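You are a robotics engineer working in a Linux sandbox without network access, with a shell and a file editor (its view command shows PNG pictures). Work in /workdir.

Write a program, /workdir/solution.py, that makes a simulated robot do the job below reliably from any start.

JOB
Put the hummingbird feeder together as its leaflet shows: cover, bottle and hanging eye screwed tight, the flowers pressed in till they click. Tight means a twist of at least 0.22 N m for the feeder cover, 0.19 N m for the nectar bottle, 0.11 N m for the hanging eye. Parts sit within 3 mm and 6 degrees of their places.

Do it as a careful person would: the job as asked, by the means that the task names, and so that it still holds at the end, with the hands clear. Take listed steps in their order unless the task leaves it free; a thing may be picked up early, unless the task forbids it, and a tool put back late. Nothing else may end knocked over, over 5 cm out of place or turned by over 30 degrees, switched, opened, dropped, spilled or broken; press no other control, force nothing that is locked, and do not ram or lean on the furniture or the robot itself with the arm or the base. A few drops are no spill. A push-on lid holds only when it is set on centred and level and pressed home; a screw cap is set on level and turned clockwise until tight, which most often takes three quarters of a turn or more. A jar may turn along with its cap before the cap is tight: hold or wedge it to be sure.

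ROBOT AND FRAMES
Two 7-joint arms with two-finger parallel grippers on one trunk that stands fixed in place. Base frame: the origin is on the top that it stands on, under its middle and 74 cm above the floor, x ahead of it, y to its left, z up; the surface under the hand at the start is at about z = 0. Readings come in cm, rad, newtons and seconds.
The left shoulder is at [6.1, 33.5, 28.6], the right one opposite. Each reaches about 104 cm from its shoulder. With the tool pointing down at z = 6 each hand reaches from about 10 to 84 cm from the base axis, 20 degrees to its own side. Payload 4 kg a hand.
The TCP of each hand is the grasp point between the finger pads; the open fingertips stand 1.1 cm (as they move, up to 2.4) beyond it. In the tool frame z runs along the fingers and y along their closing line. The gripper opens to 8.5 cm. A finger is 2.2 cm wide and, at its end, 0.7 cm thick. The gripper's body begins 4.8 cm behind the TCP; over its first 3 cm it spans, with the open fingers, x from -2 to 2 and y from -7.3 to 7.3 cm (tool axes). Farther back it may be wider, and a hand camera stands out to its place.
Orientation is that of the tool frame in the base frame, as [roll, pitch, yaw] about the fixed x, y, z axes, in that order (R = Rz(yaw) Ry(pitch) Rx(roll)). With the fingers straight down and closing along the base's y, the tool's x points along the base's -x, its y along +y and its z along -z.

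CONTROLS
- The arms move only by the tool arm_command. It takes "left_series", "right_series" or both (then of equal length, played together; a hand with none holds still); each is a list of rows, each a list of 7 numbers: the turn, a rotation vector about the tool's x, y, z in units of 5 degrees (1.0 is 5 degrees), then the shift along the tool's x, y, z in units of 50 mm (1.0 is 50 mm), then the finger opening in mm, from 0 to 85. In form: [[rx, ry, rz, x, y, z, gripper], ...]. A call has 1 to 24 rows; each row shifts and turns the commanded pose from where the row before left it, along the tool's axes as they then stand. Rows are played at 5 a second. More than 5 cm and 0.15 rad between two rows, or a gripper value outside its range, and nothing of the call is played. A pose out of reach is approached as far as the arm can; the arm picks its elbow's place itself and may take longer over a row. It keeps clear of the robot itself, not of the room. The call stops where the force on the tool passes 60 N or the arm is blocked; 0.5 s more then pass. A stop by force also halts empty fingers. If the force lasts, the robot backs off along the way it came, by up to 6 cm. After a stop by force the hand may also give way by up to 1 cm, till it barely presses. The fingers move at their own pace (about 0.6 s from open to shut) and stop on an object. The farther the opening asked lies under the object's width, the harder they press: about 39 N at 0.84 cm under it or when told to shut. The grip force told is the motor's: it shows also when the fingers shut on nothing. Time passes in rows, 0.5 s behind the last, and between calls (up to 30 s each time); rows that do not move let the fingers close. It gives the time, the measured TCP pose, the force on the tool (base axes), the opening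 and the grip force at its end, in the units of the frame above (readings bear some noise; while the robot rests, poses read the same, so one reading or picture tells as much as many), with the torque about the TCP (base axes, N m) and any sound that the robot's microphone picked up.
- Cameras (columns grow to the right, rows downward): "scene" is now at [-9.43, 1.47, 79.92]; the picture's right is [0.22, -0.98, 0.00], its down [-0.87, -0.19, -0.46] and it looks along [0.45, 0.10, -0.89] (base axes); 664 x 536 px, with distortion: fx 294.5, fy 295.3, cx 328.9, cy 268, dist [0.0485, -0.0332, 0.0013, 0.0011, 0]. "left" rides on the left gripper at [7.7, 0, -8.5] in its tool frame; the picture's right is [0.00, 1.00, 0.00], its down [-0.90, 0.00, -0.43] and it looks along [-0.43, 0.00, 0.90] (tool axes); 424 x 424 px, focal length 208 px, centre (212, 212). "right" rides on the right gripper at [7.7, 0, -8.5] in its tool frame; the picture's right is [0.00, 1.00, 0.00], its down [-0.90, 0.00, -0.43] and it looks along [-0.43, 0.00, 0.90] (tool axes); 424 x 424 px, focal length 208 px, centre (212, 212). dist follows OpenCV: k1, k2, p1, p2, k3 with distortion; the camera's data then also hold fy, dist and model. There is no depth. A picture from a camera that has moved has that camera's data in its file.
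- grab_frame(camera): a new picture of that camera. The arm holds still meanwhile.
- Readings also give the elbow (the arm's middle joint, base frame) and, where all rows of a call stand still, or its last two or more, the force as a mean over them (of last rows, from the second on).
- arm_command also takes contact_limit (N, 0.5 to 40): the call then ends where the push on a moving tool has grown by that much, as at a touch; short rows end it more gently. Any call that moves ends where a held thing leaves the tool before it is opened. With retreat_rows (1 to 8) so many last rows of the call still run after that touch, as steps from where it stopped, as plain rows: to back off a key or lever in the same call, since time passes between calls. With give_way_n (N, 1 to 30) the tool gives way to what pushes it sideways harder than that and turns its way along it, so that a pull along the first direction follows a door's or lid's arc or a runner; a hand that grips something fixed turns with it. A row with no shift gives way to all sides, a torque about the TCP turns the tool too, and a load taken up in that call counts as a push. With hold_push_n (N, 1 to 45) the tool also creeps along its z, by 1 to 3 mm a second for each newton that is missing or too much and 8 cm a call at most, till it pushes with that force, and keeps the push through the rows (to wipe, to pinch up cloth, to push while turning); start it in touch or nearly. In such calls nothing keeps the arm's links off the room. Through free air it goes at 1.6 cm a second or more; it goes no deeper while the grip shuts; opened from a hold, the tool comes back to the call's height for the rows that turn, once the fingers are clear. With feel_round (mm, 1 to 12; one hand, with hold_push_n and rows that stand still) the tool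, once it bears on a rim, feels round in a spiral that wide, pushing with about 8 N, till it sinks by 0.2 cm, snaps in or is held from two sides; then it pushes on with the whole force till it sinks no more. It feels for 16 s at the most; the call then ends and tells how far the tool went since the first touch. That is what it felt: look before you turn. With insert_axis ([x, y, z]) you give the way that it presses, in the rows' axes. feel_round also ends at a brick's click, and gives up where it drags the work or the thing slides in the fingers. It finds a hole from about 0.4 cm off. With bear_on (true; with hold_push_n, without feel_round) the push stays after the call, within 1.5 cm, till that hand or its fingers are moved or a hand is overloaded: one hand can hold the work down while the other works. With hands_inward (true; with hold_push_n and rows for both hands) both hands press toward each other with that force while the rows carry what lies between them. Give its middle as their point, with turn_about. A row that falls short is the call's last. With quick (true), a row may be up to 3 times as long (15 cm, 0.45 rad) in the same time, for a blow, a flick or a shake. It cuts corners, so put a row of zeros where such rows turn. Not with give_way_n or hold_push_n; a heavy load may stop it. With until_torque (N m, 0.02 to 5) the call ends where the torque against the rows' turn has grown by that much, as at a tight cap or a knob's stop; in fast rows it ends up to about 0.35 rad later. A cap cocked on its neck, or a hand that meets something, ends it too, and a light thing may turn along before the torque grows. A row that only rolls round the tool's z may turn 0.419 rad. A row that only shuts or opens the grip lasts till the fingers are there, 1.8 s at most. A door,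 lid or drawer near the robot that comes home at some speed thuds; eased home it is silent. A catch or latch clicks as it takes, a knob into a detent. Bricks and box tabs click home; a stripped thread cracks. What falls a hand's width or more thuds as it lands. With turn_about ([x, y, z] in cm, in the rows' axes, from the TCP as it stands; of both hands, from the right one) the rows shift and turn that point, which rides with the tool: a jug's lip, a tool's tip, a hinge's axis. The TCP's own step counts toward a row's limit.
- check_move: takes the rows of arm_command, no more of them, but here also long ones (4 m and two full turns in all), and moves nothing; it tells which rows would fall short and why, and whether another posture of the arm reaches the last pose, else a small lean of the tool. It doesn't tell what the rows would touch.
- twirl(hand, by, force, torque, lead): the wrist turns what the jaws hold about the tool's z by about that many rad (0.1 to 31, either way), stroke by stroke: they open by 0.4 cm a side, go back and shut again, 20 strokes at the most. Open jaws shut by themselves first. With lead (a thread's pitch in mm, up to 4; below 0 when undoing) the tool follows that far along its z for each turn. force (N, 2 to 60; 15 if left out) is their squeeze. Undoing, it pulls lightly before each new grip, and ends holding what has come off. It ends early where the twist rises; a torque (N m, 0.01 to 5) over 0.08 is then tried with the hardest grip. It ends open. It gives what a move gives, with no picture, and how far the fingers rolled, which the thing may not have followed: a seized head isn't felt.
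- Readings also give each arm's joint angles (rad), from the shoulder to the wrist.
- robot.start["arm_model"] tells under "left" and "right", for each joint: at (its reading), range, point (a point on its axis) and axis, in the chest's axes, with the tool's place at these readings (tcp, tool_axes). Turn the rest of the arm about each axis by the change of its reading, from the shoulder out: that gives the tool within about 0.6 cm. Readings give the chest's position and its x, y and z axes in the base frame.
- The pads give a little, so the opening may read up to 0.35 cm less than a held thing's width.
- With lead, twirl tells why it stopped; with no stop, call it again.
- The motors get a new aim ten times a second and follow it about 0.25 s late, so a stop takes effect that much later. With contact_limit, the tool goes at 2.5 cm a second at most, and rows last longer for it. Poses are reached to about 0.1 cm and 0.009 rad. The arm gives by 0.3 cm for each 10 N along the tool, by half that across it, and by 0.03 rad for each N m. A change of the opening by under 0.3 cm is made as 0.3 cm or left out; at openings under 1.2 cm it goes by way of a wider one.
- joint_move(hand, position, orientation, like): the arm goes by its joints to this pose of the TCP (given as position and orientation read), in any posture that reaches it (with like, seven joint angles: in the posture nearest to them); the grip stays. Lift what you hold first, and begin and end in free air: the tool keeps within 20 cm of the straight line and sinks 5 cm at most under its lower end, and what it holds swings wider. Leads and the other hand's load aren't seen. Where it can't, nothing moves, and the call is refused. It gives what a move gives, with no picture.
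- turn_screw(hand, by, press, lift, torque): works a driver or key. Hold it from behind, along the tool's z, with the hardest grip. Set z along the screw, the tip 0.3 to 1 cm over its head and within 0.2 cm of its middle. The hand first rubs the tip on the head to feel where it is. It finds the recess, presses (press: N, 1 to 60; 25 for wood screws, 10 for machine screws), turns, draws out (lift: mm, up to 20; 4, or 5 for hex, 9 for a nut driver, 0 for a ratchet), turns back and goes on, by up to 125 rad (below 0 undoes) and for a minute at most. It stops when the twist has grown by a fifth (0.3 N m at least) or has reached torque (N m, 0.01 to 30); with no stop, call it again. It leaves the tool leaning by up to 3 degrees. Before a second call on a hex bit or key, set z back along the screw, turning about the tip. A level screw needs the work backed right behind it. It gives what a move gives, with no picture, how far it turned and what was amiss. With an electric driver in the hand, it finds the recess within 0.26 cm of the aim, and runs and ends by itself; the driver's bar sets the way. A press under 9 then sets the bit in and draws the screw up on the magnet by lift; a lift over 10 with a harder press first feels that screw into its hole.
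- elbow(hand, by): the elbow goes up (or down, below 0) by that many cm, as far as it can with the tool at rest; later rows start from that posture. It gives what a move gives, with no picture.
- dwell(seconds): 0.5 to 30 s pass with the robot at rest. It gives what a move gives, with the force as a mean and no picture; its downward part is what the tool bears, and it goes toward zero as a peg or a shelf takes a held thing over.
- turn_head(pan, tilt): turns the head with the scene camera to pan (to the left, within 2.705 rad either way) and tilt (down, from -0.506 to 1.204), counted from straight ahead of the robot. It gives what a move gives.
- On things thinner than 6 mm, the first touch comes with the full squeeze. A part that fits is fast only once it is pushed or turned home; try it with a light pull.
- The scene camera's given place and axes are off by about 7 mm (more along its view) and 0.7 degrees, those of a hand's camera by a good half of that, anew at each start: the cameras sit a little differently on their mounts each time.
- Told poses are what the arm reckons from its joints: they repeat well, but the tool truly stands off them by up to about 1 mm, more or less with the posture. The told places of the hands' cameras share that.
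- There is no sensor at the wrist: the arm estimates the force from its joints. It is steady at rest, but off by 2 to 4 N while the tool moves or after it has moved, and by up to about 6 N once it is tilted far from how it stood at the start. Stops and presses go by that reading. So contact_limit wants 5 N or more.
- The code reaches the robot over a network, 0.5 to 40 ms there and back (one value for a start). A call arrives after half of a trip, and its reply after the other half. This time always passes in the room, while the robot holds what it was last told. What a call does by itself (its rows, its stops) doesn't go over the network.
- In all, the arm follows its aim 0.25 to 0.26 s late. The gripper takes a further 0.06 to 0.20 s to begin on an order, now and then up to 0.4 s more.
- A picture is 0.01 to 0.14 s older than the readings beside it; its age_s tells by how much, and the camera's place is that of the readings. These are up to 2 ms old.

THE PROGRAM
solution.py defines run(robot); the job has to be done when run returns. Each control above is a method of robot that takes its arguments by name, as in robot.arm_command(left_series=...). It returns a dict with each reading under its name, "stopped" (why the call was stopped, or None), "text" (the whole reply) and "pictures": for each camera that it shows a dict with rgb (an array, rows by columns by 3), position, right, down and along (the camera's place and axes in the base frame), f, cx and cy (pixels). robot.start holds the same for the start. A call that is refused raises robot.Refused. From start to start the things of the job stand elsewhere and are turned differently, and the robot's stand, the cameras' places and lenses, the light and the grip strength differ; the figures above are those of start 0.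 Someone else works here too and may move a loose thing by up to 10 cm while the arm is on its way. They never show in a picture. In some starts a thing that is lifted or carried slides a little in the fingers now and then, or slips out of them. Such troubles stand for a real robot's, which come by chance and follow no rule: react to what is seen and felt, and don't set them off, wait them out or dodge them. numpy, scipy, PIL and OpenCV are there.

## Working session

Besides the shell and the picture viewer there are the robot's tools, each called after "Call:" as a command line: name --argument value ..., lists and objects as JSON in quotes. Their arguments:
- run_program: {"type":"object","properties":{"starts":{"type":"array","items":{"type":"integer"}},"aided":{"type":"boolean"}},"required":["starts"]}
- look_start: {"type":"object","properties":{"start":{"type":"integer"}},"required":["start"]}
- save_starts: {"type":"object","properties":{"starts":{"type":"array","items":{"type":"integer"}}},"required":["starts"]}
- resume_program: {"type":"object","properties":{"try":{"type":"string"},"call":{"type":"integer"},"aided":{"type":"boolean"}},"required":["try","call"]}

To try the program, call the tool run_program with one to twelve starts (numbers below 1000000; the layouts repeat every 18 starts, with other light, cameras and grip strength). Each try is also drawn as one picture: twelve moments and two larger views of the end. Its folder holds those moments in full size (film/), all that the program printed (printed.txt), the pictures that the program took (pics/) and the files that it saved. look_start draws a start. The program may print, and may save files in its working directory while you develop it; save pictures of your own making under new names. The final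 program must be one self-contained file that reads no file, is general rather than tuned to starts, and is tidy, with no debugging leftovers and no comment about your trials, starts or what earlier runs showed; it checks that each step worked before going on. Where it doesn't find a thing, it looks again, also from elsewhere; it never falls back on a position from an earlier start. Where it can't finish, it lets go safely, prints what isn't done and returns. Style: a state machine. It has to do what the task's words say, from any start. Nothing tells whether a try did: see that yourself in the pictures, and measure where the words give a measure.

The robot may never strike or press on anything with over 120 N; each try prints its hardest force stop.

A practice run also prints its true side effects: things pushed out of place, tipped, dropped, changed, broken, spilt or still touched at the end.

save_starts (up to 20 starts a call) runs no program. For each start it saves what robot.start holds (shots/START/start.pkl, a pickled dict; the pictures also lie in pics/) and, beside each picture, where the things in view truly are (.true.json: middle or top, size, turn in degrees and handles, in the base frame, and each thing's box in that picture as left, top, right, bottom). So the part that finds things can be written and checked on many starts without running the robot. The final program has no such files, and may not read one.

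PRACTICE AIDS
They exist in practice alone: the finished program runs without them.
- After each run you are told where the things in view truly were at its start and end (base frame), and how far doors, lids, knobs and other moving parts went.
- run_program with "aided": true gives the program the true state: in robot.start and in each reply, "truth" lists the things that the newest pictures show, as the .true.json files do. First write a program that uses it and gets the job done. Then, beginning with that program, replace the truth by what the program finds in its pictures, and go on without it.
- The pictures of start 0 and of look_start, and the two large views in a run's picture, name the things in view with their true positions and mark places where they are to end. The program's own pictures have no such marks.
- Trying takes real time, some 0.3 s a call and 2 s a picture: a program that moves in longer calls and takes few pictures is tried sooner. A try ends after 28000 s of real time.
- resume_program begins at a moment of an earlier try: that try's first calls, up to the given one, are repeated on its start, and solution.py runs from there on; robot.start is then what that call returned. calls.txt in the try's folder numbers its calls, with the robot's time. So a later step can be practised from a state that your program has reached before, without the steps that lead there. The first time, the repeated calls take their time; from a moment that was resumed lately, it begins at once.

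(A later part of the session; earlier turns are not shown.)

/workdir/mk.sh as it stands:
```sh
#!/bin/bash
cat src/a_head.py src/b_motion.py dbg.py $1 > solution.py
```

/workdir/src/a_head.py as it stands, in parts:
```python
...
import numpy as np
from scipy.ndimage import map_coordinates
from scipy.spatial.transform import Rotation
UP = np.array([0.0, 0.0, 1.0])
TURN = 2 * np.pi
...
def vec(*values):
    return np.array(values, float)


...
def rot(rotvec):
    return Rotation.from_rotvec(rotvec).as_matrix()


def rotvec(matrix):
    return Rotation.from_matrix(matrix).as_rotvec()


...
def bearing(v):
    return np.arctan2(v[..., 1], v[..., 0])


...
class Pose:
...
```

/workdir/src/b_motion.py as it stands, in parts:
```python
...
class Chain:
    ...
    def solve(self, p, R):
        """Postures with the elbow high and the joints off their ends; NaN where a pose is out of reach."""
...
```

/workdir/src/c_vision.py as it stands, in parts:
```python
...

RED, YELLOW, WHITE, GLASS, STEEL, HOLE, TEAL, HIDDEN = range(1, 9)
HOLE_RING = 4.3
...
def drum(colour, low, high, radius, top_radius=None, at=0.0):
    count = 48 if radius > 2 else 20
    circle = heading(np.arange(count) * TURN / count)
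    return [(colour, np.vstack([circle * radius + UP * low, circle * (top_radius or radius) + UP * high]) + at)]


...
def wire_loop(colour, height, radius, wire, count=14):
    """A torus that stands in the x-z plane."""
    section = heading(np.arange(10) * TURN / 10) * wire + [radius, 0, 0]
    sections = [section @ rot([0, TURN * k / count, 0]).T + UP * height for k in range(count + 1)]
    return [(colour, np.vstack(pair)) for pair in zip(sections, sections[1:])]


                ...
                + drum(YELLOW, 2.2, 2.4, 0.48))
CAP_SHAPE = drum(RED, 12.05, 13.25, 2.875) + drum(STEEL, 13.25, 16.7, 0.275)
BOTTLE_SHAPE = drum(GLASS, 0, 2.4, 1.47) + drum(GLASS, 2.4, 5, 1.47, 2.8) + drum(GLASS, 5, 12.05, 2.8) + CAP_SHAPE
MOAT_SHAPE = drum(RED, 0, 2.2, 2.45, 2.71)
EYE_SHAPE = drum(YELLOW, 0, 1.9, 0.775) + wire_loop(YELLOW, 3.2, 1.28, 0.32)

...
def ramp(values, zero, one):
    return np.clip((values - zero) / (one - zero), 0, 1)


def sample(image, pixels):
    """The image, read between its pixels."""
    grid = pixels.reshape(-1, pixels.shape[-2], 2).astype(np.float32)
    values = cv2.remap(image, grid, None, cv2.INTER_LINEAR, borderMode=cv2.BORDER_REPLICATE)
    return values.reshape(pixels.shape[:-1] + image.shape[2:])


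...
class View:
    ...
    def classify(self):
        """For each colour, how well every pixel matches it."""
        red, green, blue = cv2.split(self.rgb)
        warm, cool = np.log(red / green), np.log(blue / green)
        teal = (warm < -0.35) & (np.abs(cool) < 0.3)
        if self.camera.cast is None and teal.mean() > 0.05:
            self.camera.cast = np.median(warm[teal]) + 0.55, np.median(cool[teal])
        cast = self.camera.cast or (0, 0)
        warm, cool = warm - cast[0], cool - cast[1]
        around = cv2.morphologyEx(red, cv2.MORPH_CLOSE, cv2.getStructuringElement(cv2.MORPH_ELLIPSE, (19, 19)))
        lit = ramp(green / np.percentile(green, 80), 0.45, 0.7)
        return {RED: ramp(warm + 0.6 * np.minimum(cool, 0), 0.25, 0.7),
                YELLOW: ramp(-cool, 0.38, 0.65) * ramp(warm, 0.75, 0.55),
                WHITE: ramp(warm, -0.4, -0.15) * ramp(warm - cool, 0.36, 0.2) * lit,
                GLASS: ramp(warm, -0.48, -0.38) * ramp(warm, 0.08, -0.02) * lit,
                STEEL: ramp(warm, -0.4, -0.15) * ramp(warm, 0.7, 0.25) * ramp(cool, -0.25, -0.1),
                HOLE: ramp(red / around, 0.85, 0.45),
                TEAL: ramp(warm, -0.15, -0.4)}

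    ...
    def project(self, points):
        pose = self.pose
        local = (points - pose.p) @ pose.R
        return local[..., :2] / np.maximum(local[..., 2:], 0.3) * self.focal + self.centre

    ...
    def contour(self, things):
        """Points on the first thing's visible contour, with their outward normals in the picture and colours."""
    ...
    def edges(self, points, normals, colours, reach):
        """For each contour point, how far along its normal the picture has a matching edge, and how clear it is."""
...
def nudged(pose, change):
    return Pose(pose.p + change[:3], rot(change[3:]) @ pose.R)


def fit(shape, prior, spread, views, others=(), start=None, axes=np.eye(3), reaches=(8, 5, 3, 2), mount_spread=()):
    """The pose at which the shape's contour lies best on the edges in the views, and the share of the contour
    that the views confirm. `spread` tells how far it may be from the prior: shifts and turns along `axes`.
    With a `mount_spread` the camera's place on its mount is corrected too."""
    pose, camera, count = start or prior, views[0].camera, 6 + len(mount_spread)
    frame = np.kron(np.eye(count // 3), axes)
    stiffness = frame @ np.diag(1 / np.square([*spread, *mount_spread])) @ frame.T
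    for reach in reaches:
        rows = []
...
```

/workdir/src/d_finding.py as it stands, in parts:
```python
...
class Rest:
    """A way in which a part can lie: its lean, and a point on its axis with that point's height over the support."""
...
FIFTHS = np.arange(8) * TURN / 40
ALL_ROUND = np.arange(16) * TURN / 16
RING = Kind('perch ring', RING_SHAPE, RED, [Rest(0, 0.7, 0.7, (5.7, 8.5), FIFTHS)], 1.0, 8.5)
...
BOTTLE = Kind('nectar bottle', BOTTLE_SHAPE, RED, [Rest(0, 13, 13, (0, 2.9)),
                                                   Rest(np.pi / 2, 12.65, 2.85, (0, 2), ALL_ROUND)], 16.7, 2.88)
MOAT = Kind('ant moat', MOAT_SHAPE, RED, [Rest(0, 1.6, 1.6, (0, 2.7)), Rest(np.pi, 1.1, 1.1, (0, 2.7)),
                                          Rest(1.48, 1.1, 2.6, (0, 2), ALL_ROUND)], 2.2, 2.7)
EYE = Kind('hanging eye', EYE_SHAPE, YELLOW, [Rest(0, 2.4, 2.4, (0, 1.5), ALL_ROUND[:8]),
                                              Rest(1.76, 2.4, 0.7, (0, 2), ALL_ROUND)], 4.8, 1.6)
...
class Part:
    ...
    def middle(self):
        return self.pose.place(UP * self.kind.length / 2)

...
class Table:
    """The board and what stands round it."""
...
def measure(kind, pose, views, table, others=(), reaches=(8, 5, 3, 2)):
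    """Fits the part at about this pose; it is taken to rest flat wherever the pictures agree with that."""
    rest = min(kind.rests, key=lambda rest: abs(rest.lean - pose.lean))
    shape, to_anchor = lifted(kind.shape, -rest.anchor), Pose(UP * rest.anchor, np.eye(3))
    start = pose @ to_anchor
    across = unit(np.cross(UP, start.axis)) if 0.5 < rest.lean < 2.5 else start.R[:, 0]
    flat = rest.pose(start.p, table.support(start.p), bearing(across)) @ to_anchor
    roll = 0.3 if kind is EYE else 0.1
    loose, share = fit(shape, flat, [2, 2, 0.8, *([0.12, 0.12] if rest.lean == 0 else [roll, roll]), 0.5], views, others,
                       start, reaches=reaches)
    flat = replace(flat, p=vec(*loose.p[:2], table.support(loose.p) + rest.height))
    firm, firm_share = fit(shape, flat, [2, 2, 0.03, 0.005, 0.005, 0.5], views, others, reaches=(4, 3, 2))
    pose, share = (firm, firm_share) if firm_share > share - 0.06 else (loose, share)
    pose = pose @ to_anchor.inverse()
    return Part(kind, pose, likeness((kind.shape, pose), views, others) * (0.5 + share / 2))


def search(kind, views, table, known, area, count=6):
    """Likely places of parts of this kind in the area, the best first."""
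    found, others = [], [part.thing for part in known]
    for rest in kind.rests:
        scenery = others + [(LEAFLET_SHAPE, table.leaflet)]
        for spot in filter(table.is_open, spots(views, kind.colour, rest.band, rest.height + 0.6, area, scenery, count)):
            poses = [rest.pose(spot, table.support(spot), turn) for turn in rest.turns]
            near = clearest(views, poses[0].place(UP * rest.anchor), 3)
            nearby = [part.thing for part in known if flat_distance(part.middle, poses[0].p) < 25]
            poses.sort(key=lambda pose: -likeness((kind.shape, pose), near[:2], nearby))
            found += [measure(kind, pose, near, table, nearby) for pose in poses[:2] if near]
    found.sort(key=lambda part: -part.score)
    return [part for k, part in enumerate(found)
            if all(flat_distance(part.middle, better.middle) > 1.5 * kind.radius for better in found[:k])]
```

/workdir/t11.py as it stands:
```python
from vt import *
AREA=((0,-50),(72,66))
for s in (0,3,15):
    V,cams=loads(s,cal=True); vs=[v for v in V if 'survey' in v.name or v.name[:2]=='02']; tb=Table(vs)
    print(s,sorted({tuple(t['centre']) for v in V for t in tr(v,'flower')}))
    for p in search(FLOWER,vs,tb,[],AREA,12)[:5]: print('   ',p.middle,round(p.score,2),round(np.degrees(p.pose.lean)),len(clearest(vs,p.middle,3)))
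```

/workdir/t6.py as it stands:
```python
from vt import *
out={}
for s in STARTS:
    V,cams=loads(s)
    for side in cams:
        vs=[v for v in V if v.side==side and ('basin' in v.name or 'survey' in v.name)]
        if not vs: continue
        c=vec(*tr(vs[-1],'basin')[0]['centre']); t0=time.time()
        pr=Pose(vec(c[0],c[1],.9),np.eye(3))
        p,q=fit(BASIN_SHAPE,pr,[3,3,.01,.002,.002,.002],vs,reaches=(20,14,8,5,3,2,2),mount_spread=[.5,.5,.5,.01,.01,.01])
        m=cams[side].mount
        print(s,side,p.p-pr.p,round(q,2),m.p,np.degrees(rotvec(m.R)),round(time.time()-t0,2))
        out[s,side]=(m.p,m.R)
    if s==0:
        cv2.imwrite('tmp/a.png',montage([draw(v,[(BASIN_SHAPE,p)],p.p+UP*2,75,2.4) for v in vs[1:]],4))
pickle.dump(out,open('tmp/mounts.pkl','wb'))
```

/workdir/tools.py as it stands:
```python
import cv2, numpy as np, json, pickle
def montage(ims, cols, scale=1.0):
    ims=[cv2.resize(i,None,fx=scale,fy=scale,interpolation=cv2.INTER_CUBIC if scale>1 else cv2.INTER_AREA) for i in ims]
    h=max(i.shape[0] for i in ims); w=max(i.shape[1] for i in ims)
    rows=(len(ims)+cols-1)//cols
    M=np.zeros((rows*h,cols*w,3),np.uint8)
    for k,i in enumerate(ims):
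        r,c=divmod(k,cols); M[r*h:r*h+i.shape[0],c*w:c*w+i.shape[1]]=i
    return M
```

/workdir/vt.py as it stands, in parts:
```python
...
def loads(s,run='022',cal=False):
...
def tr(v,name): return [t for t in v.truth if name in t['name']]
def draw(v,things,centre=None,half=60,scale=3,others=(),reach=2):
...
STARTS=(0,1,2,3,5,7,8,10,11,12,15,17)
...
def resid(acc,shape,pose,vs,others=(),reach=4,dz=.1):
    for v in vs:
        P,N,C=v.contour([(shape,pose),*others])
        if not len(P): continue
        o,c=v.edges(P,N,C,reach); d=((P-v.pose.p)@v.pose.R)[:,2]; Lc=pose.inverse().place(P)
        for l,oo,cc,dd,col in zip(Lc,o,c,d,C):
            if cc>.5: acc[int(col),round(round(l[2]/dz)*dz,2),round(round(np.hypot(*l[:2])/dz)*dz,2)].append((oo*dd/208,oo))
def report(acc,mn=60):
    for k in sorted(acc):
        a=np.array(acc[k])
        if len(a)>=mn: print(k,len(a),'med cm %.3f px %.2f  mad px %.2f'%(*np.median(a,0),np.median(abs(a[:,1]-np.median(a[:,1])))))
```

```bash
cd /workdir; python3 - <<'E'
s=open('src/c_vision.py').read()
a=s.index("def fit(")
s=s[:a]+'''def fit(shape, prior, spread, views, others=(), start=None, axes=np.eye(3), reaches=(8, 5, 3, 2), mount_spread=None):
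    """The pose at which the shape's contour lies best on the edges in the views, and the share of the contour
    that the views confirm. `spread` tells how far it may be from the prior: shifts and turns along `axes`.
    With a `mount_spread` the camera's place on its mount is corrected too. Blur may widen each colour a little."""
    pose, camera, frame = start or prior, views[0].camera, np.kron(np.eye(2), axes)
    stiffness = block_diag(frame @ np.diag(1 / np.square(spread)) @ frame.T, np.eye(HIDDEN) / 0.4 ** 2,
                           np.diag(1 / np.square(mount_spread or [])))[:, :]
    for reach in reaches:
        rows = []
        for view in views:
            points, normals, colours = view.contour([(shape, pose), *others])
            if len(points):
                eye = view.pose
                local = (points - eye.p) @ eye.R
                slope = np.c_[normals, -(normals * local[:, :2]).sum(1) / local[:, 2]] * view.focal / local[:, 2:]
                pull = slope @ eye.R.T
                rows.append(np.c_[pull, np.cross(points - pose.p, pull), np.eye(HIDDEN)[colours],
                                  -slope, -np.cross(local, slope), *view.edges(points, normals, colours, reach),
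                                  1 / np.sqrt(1 + np.bincount(colours)[colours] / 6)])
        if not rows:
            return prior, 0.0
        slopes, (offsets, clear, share) = np.vstack(rows)[:, :len(stiffness)], np.vstack(rows)[:, -3:].T
        astray = np.r_[pose.p - prior.p, rotvec(pose.R @ prior.R.T), np.zeros(HIDDEN),
                       camera.mount.p, rotvec(camera.mount.R)][:len(stiffness)]
        miss = offsets
        for width in (reach, reach / 2, reach / 3, reach / 3):
            weights = clear * share / 0.6 ** 2 / (1 + (miss / max(width, 1.0)) ** 2) ** 2
            change = np.linalg.solve(slopes.T * weights @ slopes + stiffness,
                                     slopes.T @ (weights * offsets) - stiffness @ astray)
            miss = offsets - slopes @ change
        pose = nudged(pose, change[:6])
        if mount_spread:
            camera.mount = camera.mount @ Pose(change[-6:-3], rot(change[-3:]))
    return pose, float(np.average((clear > 0.5) & (np.abs(miss) < 1.1), weights=share))


'''.replace("np.diag(1 / np.square(mount_spread or [])))[:, :]","np.diag(1 / np.square(mount_spread or [])))")
open('src/c_vision.py','w').write(s)
s=open('src/a_head.py').read()
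s=s.replace("from scipy.ndimage import map_coordinates","from scipy.linalg import block_diag")
open('src/a_head.py','w').write(s)
E
python3 t6.py >/dev/null; python3 t11.py | head -12
cat > t12.py <<'E'
from vt import *
def maps(v,c,half,cols,size=190):
    u,w=v.project(c); sc=size/2/half; M=np.array([[sc,0,-(u-half)*sc],[0,sc,-(w-half)*sc]])
    f=lambda im:cv2.warpAffine(im,M,(size,size),flags=cv2.INTER_LINEAR)[::-1,::-1]
    return [f(v.raw[:,:,::-1]),f((np.dstack([v.colours[k] for k in cols])*255*np.where(v.blind,.4,1)[...,None]).astype(np.uint8))]
if __name__=='__main__':
    ims=[]
    for s,n,k,half,cols in ((2,'11','bottle',70,(STEEL,GLASS,RED)),(7,'11','bottle',70,(STEEL,GLASS,RED)),(11,'11','bottle',70,(STEEL,GLASS,RED)),(17,'11','bottle',70,(STEEL,GLASS,RED)),
      (2,'22','bottle',110,(STEEL,GLASS,RED)),(7,'22','bottle',110,(STEEL,GLASS,RED)),(3,'22','bottle',110,(STEEL,GLASS,RED)),(0,'22','bottle',110,(STEEL,GLASS,RED)),
      (1,'11','eye',25,(WHITE,YELLOW,YELLOW)),(8,'11','eye',25,(WHITE,YELLOW,YELLOW)),(17,'11','eye',25,(WHITE,YELLOW,YELLOW)),(5,'11','eye',25,(WHITE,YELLOW,YELLOW)),
      (1,'21','eye',45,(WHITE,YELLOW,YELLOW)),(8,'21','eye',45,(WHITE,YELLOW,YELLOW)),(17,'21','eye',45,(WHITE,YELLOW,YELLOW)),(5,'21','eye',45,(WHITE,YELLOW,YELLOW))):
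        V,cams=loads(s,cal=True); v=[v for v in V if v.name[:2]==n][0]; ims+=maps(v,vec(*[t for w in V for t in tr(w,k)][-1]['centre']),half,cols)
    cv2.imwrite('tmp/a.png',montage(ims,8))
E
python3 t12.py
```

```text
0 [(17.0, 44.0, 1.2), (18.4, 26.5, 1.2), (22.2, 33.2, 2.1), (22.7, 38.8, 2.1), (25.8, 7.5, 2.1)]
    [18.58 26.43  2.4 ] 0.74 11 1
    [22.69 38.84  2.1 ] 0.72 7 3
    [22.19 33.11  2.1 ] 0.69 0 3
    [25.74  7.46  2.1 ] 0.59 0 3
    [33.46  2.74  2.1 ] 0.06 90 3
3 [(12.1, 23.2, 1.2), (12.3, 10.8, 1.2), (17.4, 39.6, 2.1), (18.3, 18.8, 2.1), (23.7, -4.7, 2.1)]
    [12.2  22.8   1.97] 0.77 9 1
    [12.36 10.65  2.31] 0.73 13 1
    [18.25 18.35  3.1 ] 0.7 7 1
    [23.66 -4.75  2.1 ] 0.64 0 3
    [ 34.19 -22.09   2.1 ] 0.11 90 2
```

View /workdir/tmp/a.png

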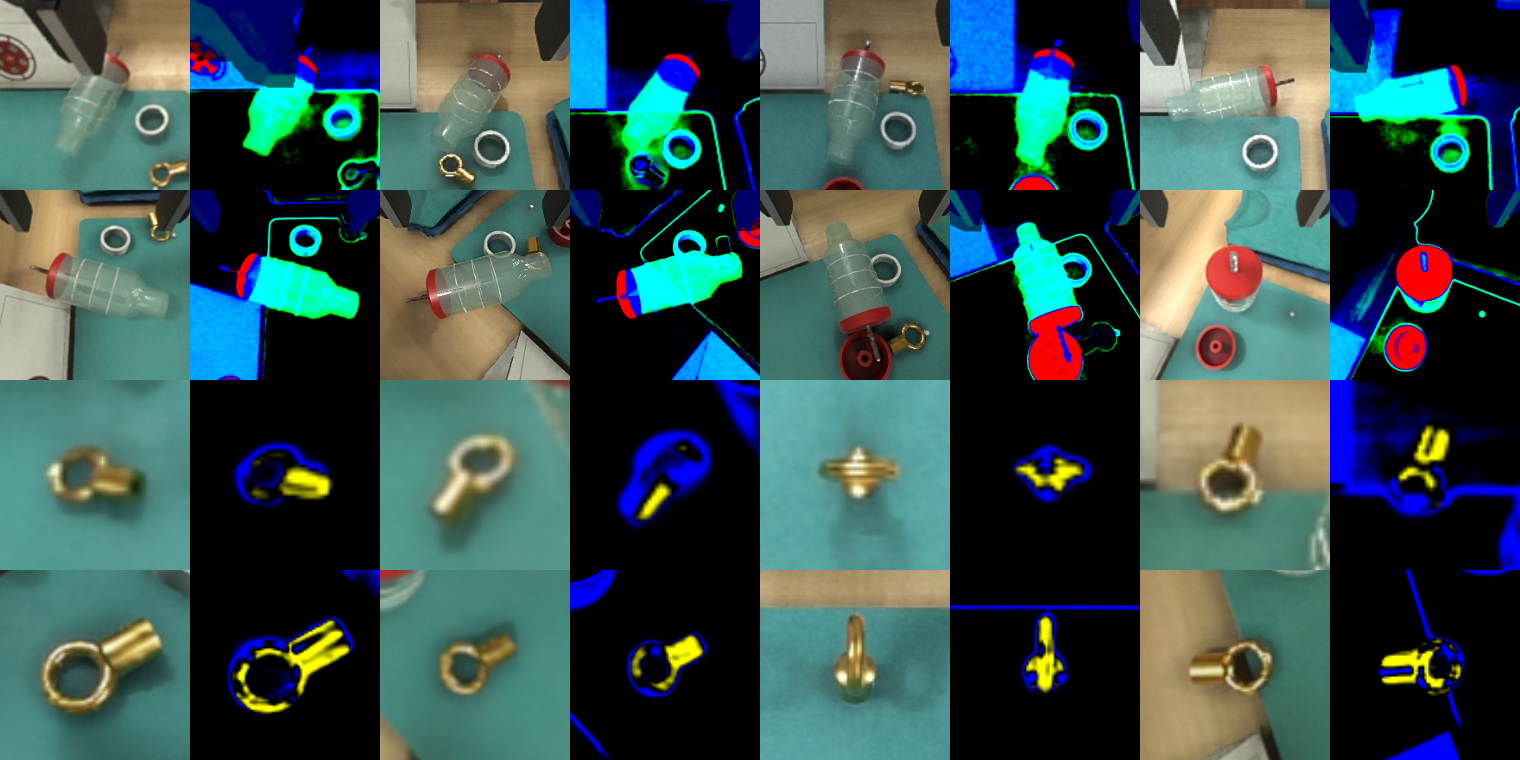

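```bash
cd /workdir; python3 - <<'E'
s=open('src/c_vision.py').read()
s=s.replace("RED, YELLOW, WHITE, GLASS, STEEL, HOLE, TEAL, HIDDEN = range(1, 9)","RED, YELLOW, BRASS, WHITE, GLASS, STEEL, HOLE, TEAL, HIDDEN = range(1, 10)")
s=s.replace("EYE_SHAPE = drum(YELLOW, 0, 1.9, 0.775) + wire_loop(YELLOW,","EYE_SHAPE = drum(BRASS, 0, 1.9, 0.775) + wire_loop(BRASS,")
s=s.replace('''        around = cv2.morphologyEx(red, cv2.MORPH_CLOSE, cv2.getStructuringElement(cv2.MORPH_ELLIPSE, (19, 19)))
''','''        around = cv2.morphologyEx(red, cv2.MORPH_CLOSE, disc(19))
        rough = cv2.morphologyEx(np.log(green), cv2.MORPH_GRADIENT, disc(3))
        wood = ramp(warm, -0.1, 0.02) * ramp(cool, -0.55, -0.42) * ramp(rough, 0.3, 0.15)
        wood = cv2.dilate(cv2.erode(wood, disc(7)), disc(9))
''')
s=s.replace('''                WHITE: ramp(warm, -0.4''','''                BRASS: ramp(warm, -0.4, -0.15) * ramp(warm, 0.75, 0.55) * ramp(cool, -0.05, -0.18) * (1 - wood),
                WHITE: ramp(warm, -0.4''')
s=s.replace('''def sample(image''','''def disc(size):
    return cv2.getStructuringElement(cv2.MORPH_ELLIPSE, (size, size))


def sample(image''')
open('src/c_vision.py','w').write(s)
s=open('src/d_finding.py').read()
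s=s.replace("EYE_SHAPE, YELLOW,","EYE_SHAPE, BRASS,")
s=s.replace("rest.band, rest.height + 0.6,","rest.band, rest.height + 0.6 + 0.5 * kind.radius * np.sin(rest.lean),")
s=s.replace("ALL_ROUND = np.arange(16) * TURN / 16","ALL_ROUND = np.arange(20) * TURN / 20").replace("ALL_ROUND[:8]","ALL_ROUND[:10]")
s=s.replace("Rest(np.pi / 2, 12.65, 2.85, (0, 2), ALL_ROUND)","Rest(np.pi / 2, 12.65, 2.85, (0, 1.2), ALL_ROUND)")
open('src/d_finding.py','w').write(s)
s=open('t12.py').read()
a=s.index("(2,'11','bottle'"); b=s.index("(1,'11','eye'")
s=s[:a]+s[b:]; s=s.replace("(WHITE,YELLOW,YELLOW)","(BRASS,BRASS,BRASS)").replace("(5,'21','eye',45,(BRASS,BRASS,BRASS))","(5,'21','eye',45,(BRASS,BRASS,BRASS)),(11,'21','eye',45,(BRASS,)*3),(11,'20','eye',45,(BRASS,)*3),(3,'21','eye',45,(BRASS,)*3),(0,'11','eye',150,(BRASS,)*3)")
open('t12.py','w').write(s)
E
python3 t12.py; python3 t10.py | sed 's/.*| bot/bot/; s/| moa.*| eye/| eye/'
```

```text
bot 0.37(e0.1) x0.06 | eye 0.73(e0.1 L106/101) x0.36 6s
bot 0.40(e0.4 L94/90) x0.10 | eye 0.52(e0.1) x0.18 6s
bot x0.06 x0.04 | eye 0.53(e0.2) x0.41 6s
bot 0.60(e0.1) x0.10 | eye 0.78(e0.1 L101/96) x0.54 5s
bot 0.63(e0.1) x0.07 | eye 0.47(e0.4) x0.41 6s
bot 0.09(e1.0 L90/99) x0.05 | eye 0.68(e0.1) x0.30 5s
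bot 0.44(e0.1) x0.03 | eye 0.58(e0.1) x0.44 6s
bot 0.27(e0.2) x0.06 | eye 0.72(e0.2 L105/101) x0.16 6s
bot 0.37(e0.1) x0.06 | eye 0.73(e0.6 L110/88) x0.43 6s
bot 0.44(e0.1) x0.04 | eye 0.57(e0.1) x0.17 5s
bot 0.21(e0.6) x0.07 | eye 0.61(e0.3) x0.49 6s
```

View /workdir/tmp/a.png

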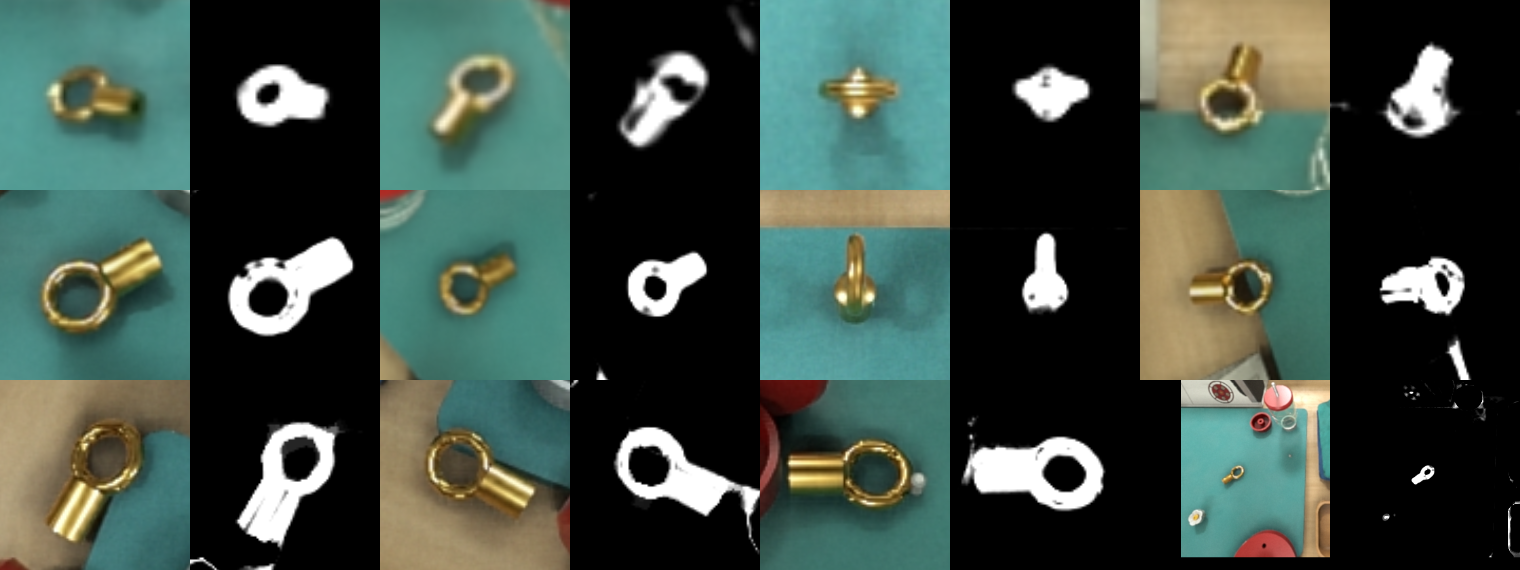

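```bash
cd /workdir; cat > t13.py <<'E'
from vt import *
ims=[]
for kind,name in ((BOTTLE,'bottle'),(EYE,'eye')):
    acc=collections.defaultdict(list)
    for s in STARTS:
        if s==12: continue
        V,cams=loads(s,cal=True); tb=Table([v for v in V if 'survey' in v.name]); vs=[v for v in V if name in v.name]
        if not vs: continue
        t=[t for v in V for t in tr(v,name)][-1]; c=vec(*t['centre'])
        f=search(kind,vs,tb,[],(c[:2]-10,c[:2]+10),3)
        if not f: print(s,'none'); continue
        p=f[0]; print(s,name,len(vs),p.middle-c,'lean %.0f/%d'%(np.degrees(p.pose.lean),t['tilt']),'dir %.0f/%d'%(np.degrees(bearing(p.pose.axis)),t['yaw']),'roll %.0f'%np.degrees(p.pose.R[2,0]),'%.2f'%p.score,*['x%.2f'%q.score for q in f[1:2]])
        if t['tilt']>30 and np.linalg.norm(p.middle-c)<.6: resid(acc,kind.shape,p.pose,vs,dz=.5 if kind is BOTTLE else .4)
        if s in (1,7,11,17): ims.append(draw(vs[-1],[p.thing],p.middle,*((108,1.75) if kind is BOTTLE else (42,4.5))))
    if kind is BOTTLE: report(acc,25)
cv2.imwrite('tmp/a.png',montage(ims,4))
E
python3 t13.py
```

```text
0 bottle 2 [-0.07 -0.08 -0.05] lean 0/0 dir -118/-90 roll 0 0.53 x0.04
1 bottle 2 [-0.29 -0.21  0.06] lean 90/90 dir 123/35 roll -0 0.41 x0.04
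2 bottle 2 [ 0.12  0.08 -0.14] lean 91/90 dir -18/73 roll -2 0.41 x0.04
3 bottle 2 [-0.03  0.    0.04] lean 90/90 dir 173/-6 roll -1 0.51 x0.07
5 bottle 2 [ 0.03  0.07 -0.08] lean 0/0 dir 34/-90 roll -0 0.74 x0.08
7 bottle 2 [-0.12 -0.14 -0.39] lean 96/99 dir -32/-67 roll -1 0.38 x0.03
8 bottle 2 [-0.1  -0.04 -0.06] lean 0/0 dir 83/-90 roll -0 0.73 x0.04
10 bottle 2 [ 0.06  0.19 -0.05] lean 94/90 dir -92/85 roll -1 0.55 x0.00
11 bottle 2 [ 0.02 -0.03 -0.16] lean 91/91 dir -15/74 roll 2 0.49 x0.07
15 bottle 2 [ 0.03 -0.   -0.03] lean 0/0 dir 13/-90 roll -0 0.64 x0.04
17 bottle 2 [-0.11 -0.   -0.23] lean 94/95 dir -71/18 roll 0 0.44 x0.02
(1, 12.0, 3.0) 189 med cm -0.069 px -0.82  mad px 0.44
(1, 12.5, 3.0) 53 med cm 0.008 px 0.09  mad px 0.37
(1, 13.0, 3.0) 502 med cm -0.053 px -0.55  mad px 0.51
(1, 13.5, 3.0) 92 med cm -0.032 px -0.34  mad px 0.50
(5, 0.0, 1.5) 332 med cm 0.009 px 0.10  mad px 0.78
(5, 0.5, 1.5) 94 med cm 0.080 px 0.92  mad px 0.74
(5, 1.0, 1.5) 94 med cm 0.070 px 0.83  mad px 0.60
(5, 1.5, 1.5) 95 med cm 0.075 px 0.90  mad px 0.78
(5, 2.0, 1.5) 89 med cm 0.077 px 0.83  mad px 0.65
(5, 2.5, 1.5) 92 med cm 0.152 px 1.69  mad px 0.75
(5, 3.0, 1.5) 37 med cm 0.187 px 2.01  mad px 0.86
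(5, 3.0, 2.0) 49 med cm 0.181 px 2.05  mad px 0.84
(5, 3.5, 2.0) 59 med cm 0.247 px 2.68  mad px 0.53
(5, 4.0, 2.5) 33 med cm 0.276 px 3.02  mad px 0.30
(5, 4.5, 2.5) 56 med cm 0.242 px 2.56  mad px 0.60
(5, 5.0, 2.5) 26 med cm 0.149 px 1.68  mad px 0.44
(5, 5.0, 3.0) 162 med cm 0.049 px 0.53  mad px 0.95
(5, 5.5, 3.0) 88 med cm 0.021 px 0.22  mad px 0.42
(5, 6.0, 3.0) 75 med cm 0.069 px 0.75  mad px 0.70
(5, 6.5, 3.0) 79 med cm 0.041 px 0.46  mad px 0.51
(5, 7.0, 3.0) 84 med cm 0.045 px 0.48  mad px 0.55
(5, 7.5, 3.0) 87 med cm 0.047 px 0.48  mad px 0.50
(5, 8.0, 3.0) 91 med cm 0.063 px 0.63  mad px 0.43
(5, 8.5, 3.0) 90 med cm 0.044 px 0.44  mad px 0.35
(5, 9.0, 3.0) 93 med cm 0.054 px 0.57  mad px 0.35
(5, 9.5, 3.0) 92 med cm 0.043 px 0.46  mad px 0.40
(5, 10.0, 3.0) 87 med cm 0.073 px 0.72  mad px 0.58
(5, 10.5, 3.0) 91 med cm 0.041 px 0.41  mad px 0.52
(5, 11.0, 3.0) 91 med cm 0.033 px 0.32  mad px 0.57
(5, 11.5, 3.0) 78 med cm 0.039 px 0.40  mad px 0.64
(5, 12.0, 3.0) 38 med cm 0.081 px 0.87  mad px 0.47
(6, 13.5, 0.5) 31 med cm -0.038 px -0.41  mad px 0.61
(6, 14.0, 0.5) 45 med cm 0.003 px 0.04  mad px 0.34
(6, 14.5, 0.5) 45 med cm -0.027 px -0.31  mad px 0.32
(6, 15.0, 0.5) 53 med cm -0.031 px -0.34  mad px 0.32
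(6, 15.5, 0.5) 65 med cm -0.020 px -0.19  mad px 0.45
(6, 16.0, 0.5) 81 med cm -0.007 px -0.08  mad px 0.41
(6, 16.5, 0.5) 132 med cm -0.042 px -0.47  mad px 0.73
0 eye 2 [ 0.02 -0.26 -0.15] lean 107/101 dir -46/44 roll 5 0.68 x0.08
1 eye 2 [-0.11 -0.1  -0.  ] lean 103/101 dir 71/162 roll 13 0.69 x0.07
2 eye 2 [ 0.03 -0.06  0.01] lean 101/101 dir 107/-164 roll -0 0.62
3 eye 2 [0.01 0.07 0.24] lean 100/96 dir -87/3 roll -10 0.70 x0.03
5 eye 1 [-0.1  -0.07 -0.4 ] lean 101/82 dir 171/-108 roll -0 0.58 x0.06
7 eye 2 [-0.08  0.01 -0.08] lean 103/101 dir 47/139 roll 8 0.61 x0.06
8 eye 1 [-0.21 -0.2  -0.52] lean 103/101 dir -20/71 roll 8 0.77 x0.32
10 eye 2 [ 0.05  0.01 -0.01] lean 105/101 dir 178/-91 roll -11 0.74 x0.12
11 eye 2 [-0.14 -0.01 -0.07] lean 105/88 dir -97/-9 roll -28 0.65 x0.08
15 eye 1 [-0.54 -0.38 -1.19] lean 2/0 dir 26/-90 roll -1 0.76 x0.16
17 eye 2 [ 0.01 -0.03 -0.03] lean 0/0 dir 31/-90 roll -0 0.60 x0.12
```

View /workdir/tmp/a.png

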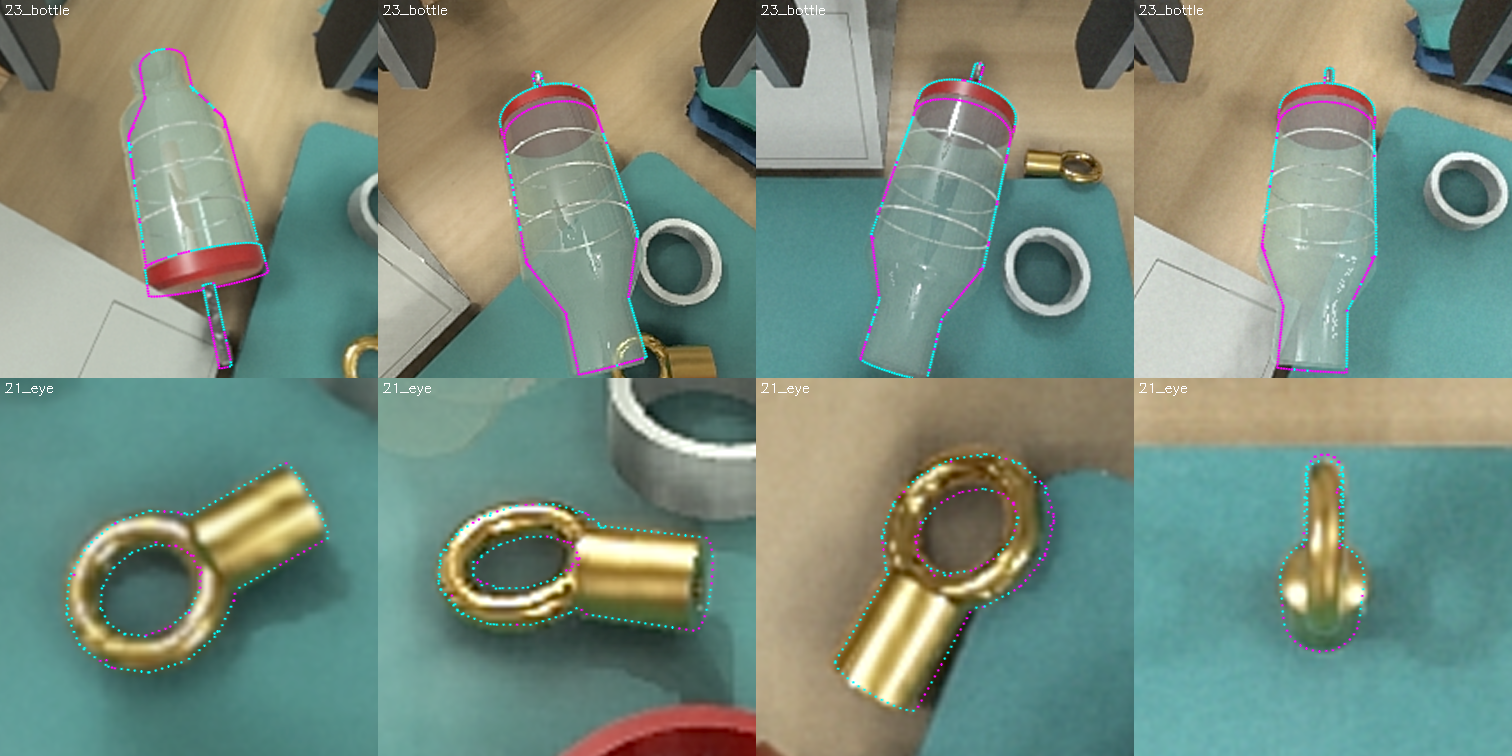

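```bash
cd /workdir; cat > t14.py <<'E'
from vt import *
from scipy.optimize import minimize
data=[]
for s in (0,1,2,7,10,17,8,15):
    V,cams=loads(s,cal=True); tb=Table([v for v in V if 'survey' in v.name]); vs=[v for v in V if 'eye' in v.name]
    t=[t for v in V for t in tr(v,'eye')][-1]; c=vec(*t['centre'])
    p=search(EYE,vs,tb,[],(c[:2]-5,c[:2]+5),2)[0]
    R=rot(UP*bearing(p.pose.R[:,0]))@rot([np.radians(t['tilt']),0,0]); mid=vec(*p.middle[:2],c[2])
    if len(vs)==1: mid=c
    data.append((vs,Pose(mid-R[:,2]*2.4,R)))
def mk(x): return drum(BRASS,x[5],x[0],x[1])+wire_loop(BRASS,x[2],x[3],x[4])
def cost(x,pr=False):
    sh=mk(x); tot=[]
    for vs,p in data:
        q,_=fit(sh,p,[.1,.1,.03,.005,.005,.05],vs,reaches=(3,2))
        for v in vs:
            P,N,C=v.contour([(sh,q)]); o,c=v.edges(P,N,C,3); tot+=list(np.where(c>.3,np.minimum(o**2,3),3))
    return np.mean(tot)
x0=[1.9,.775,3.2,1.28,.32,0]
r=minimize(cost,x0,method='Nelder-Mead',options=dict(maxfev=150,initial_simplex=np.vstack([x0,x0+np.diag([.1,-.04,.08,-.06,-.04,.08])])))
print(cost(x0),r.fun,r.x.round(3).tolist())
E
time python3 t14.py
```

```text
1.2516167796148299 0.5779358366455131 [1.873, 0.77, 3.138, 1.184, 0.297, -0.039]
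real	0m16.893s
user	0m16.581s
sys	0m0.359s
```

```bash
cd /workdir; python3 - <<'E'
s=open('src/c_vision.py').read()
s=s.replace("drum(BRASS, 0, 1.9, 0.775) + wire_loop(BRASS, 3.2, 1.28, 0.32)","drum(BRASS, 0, 1.9, 0.77) + wire_loop(BRASS, 3.17, 1.19, 0.3)")
s=s.replace("CAP_SHAPE = drum(RED, 12.05, 13.25, 2.875) + drum(STEEL, 13.25, 16.7, 0.275)","CAP_SHAPE = drum(RED, 12.15, 13.22, 2.875) + drum(STEEL, 13.22, 16.7, 0.26)")
s=s.replace("BOTTLE_SHAPE = drum(GLASS, 0, 2.4, 1.47) + drum(GLASS, 2.4, 5, 1.47, 2.8) + drum(GLASS, 5, 12.05, 2.8) + CAP_SHAPE",
"BOTTLE_SHAPE = (drum(GLASS, 0, 2.1, 1.51) + drum(GLASS, 2.1, 4.4, 1.51, 2.68) + drum(GLASS, 4.4, 5.1, 2.68, 2.82)\n                + drum(GLASS, 5.1, 12.15, 2.82) + CAP_SHAPE)")
open('src/c_vision.py','w').write(s)
s=open('src/d_finding.py').read()
s=s.replace("roll = 0.3 if kind is EYE else 0.1","roll = 0.25 if kind is EYE else 0.1")
open('src/d_finding.py','w').write(s)
E
python3 t13.py | grep -v "^(5, [5-9]\|^(5, 1[01]\|^(6"
```

```text
0 bottle 2 [-0.06 -0.08 -0.05] lean 0/0 dir -125/-90 roll 0 0.54 x0.03
1 bottle 2 [-0.2  -0.15  0.01] lean 89/90 dir 124/35 roll -1 0.49 x0.02
2 bottle 2 [ 0.12  0.07 -0.15] lean 91/90 dir -18/73 roll -0 0.44 x0.04
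3 bottle 2 [0.   0.02 0.03] lean 89/90 dir 174/-6 roll -1 0.56 x0.08
5 bottle 2 [ 0.03  0.07 -0.08] lean 0/0 dir 43/-90 roll -0 0.76 x0.04
7 bottle 2 [-0.15 -0.11 -0.26] lean 97/99 dir -32/-67 roll -1 0.40 x0.05
8 bottle 2 [-0.1  -0.03 -0.06] lean 0/0 dir 86/-90 roll -0 0.75 x0.04
10 bottle 2 [0.05 0.22 0.  ] lean 94/90 dir -92/85 roll -1 0.57 x0.00
11 bottle 2 [ 0.02 -0.02 -0.15] lean 91/91 dir -15/74 roll 0 0.54 x0.06
15 bottle 2 [ 0.03  0.   -0.02] lean 0/0 dir -95/-90 roll 0 0.68 x0.04
17 bottle 2 [-0.09  0.   -0.18] lean 94/95 dir -71/18 roll 1 0.49 x0.03
(1, 12.0, 3.0) 194 med cm -0.013 px -0.15  mad px 0.31
(1, 12.5, 3.0) 53 med cm 0.007 px 0.09  mad px 0.29
(1, 13.0, 3.0) 585 med cm -0.030 px -0.32  mad px 0.49
(5, 0.0, 1.5) 373 med cm 0.011 px 0.13  mad px 0.70
(5, 0.5, 1.5) 98 med cm 0.049 px 0.52  mad px 0.56
(5, 1.0, 1.5) 96 med cm 0.048 px 0.58  mad px 0.51
(5, 1.5, 1.5) 99 med cm 0.058 px 0.59  mad px 0.51
(5, 2.0, 1.5) 115 med cm 0.049 px 0.53  mad px 0.86
(5, 2.5, 1.5) 62 med cm 0.019 px 0.22  mad px 0.95
(5, 2.5, 2.0) 34 med cm 0.056 px 0.61  mad px 0.93
(5, 3.0, 2.0) 98 med cm 0.092 px 1.00  mad px 0.98
(5, 3.5, 2.0) 57 med cm 0.168 px 1.83  mad px 0.72
(5, 3.5, 2.5) 35 med cm 0.212 px 2.19  mad px 0.67
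(5, 4.0, 2.5) 99 med cm 0.226 px 2.34  mad px 0.82
(5, 4.5, 2.5) 175 med cm 0.135 px 1.43  mad px 0.78
(5, 12.0, 3.0) 41 med cm 0.054 px 0.55  mad px 0.37
0 eye 2 [-0.   -0.2  -0.01] lean 101/101 dir -47/44 roll 0 0.73 x0.07
1 eye 2 [-0.12 -0.03  0.01] lean 101/101 dir 72/162 roll 0 0.78 x0.07
2 eye 2 [0.05 0.02 0.04] lean 101/101 dir 105/-164 roll 0 0.74
3 eye 2 [-0.    0.03  0.23] lean 98/96 dir -88/3 roll -3 0.76 x0.04
5 eye 1 [0.05 0.15 0.26] lean 86/82 dir 164/-108 roll -5 0.64 x0.06
7 eye 2 [-0.09  0.09 -0.03] lean 101/101 dir 49/139 roll 5 0.66 x0.06
8 eye 1 [-0.07  0.03  0.1 ] lean 104/101 dir -20/71 roll 3 0.77 x0.32
10 eye 2 [-0.04  0.05  0.09] lean 105/101 dir 177/-91 roll 1 0.82 x0.15
11 eye 2 [-0.13  0.04  0.09] lean 97/88 dir -94/-9 roll -31 0.68 x0.08
15 eye 1 [-0.5  -0.43 -0.96] lean 2/0 dir -36/-90 roll 1 0.78 x0.17
17 eye 2 [-0.02 -0.08 -0.02] lean 0/0 dir -47/-90 roll 0 0.70 x0.13
```

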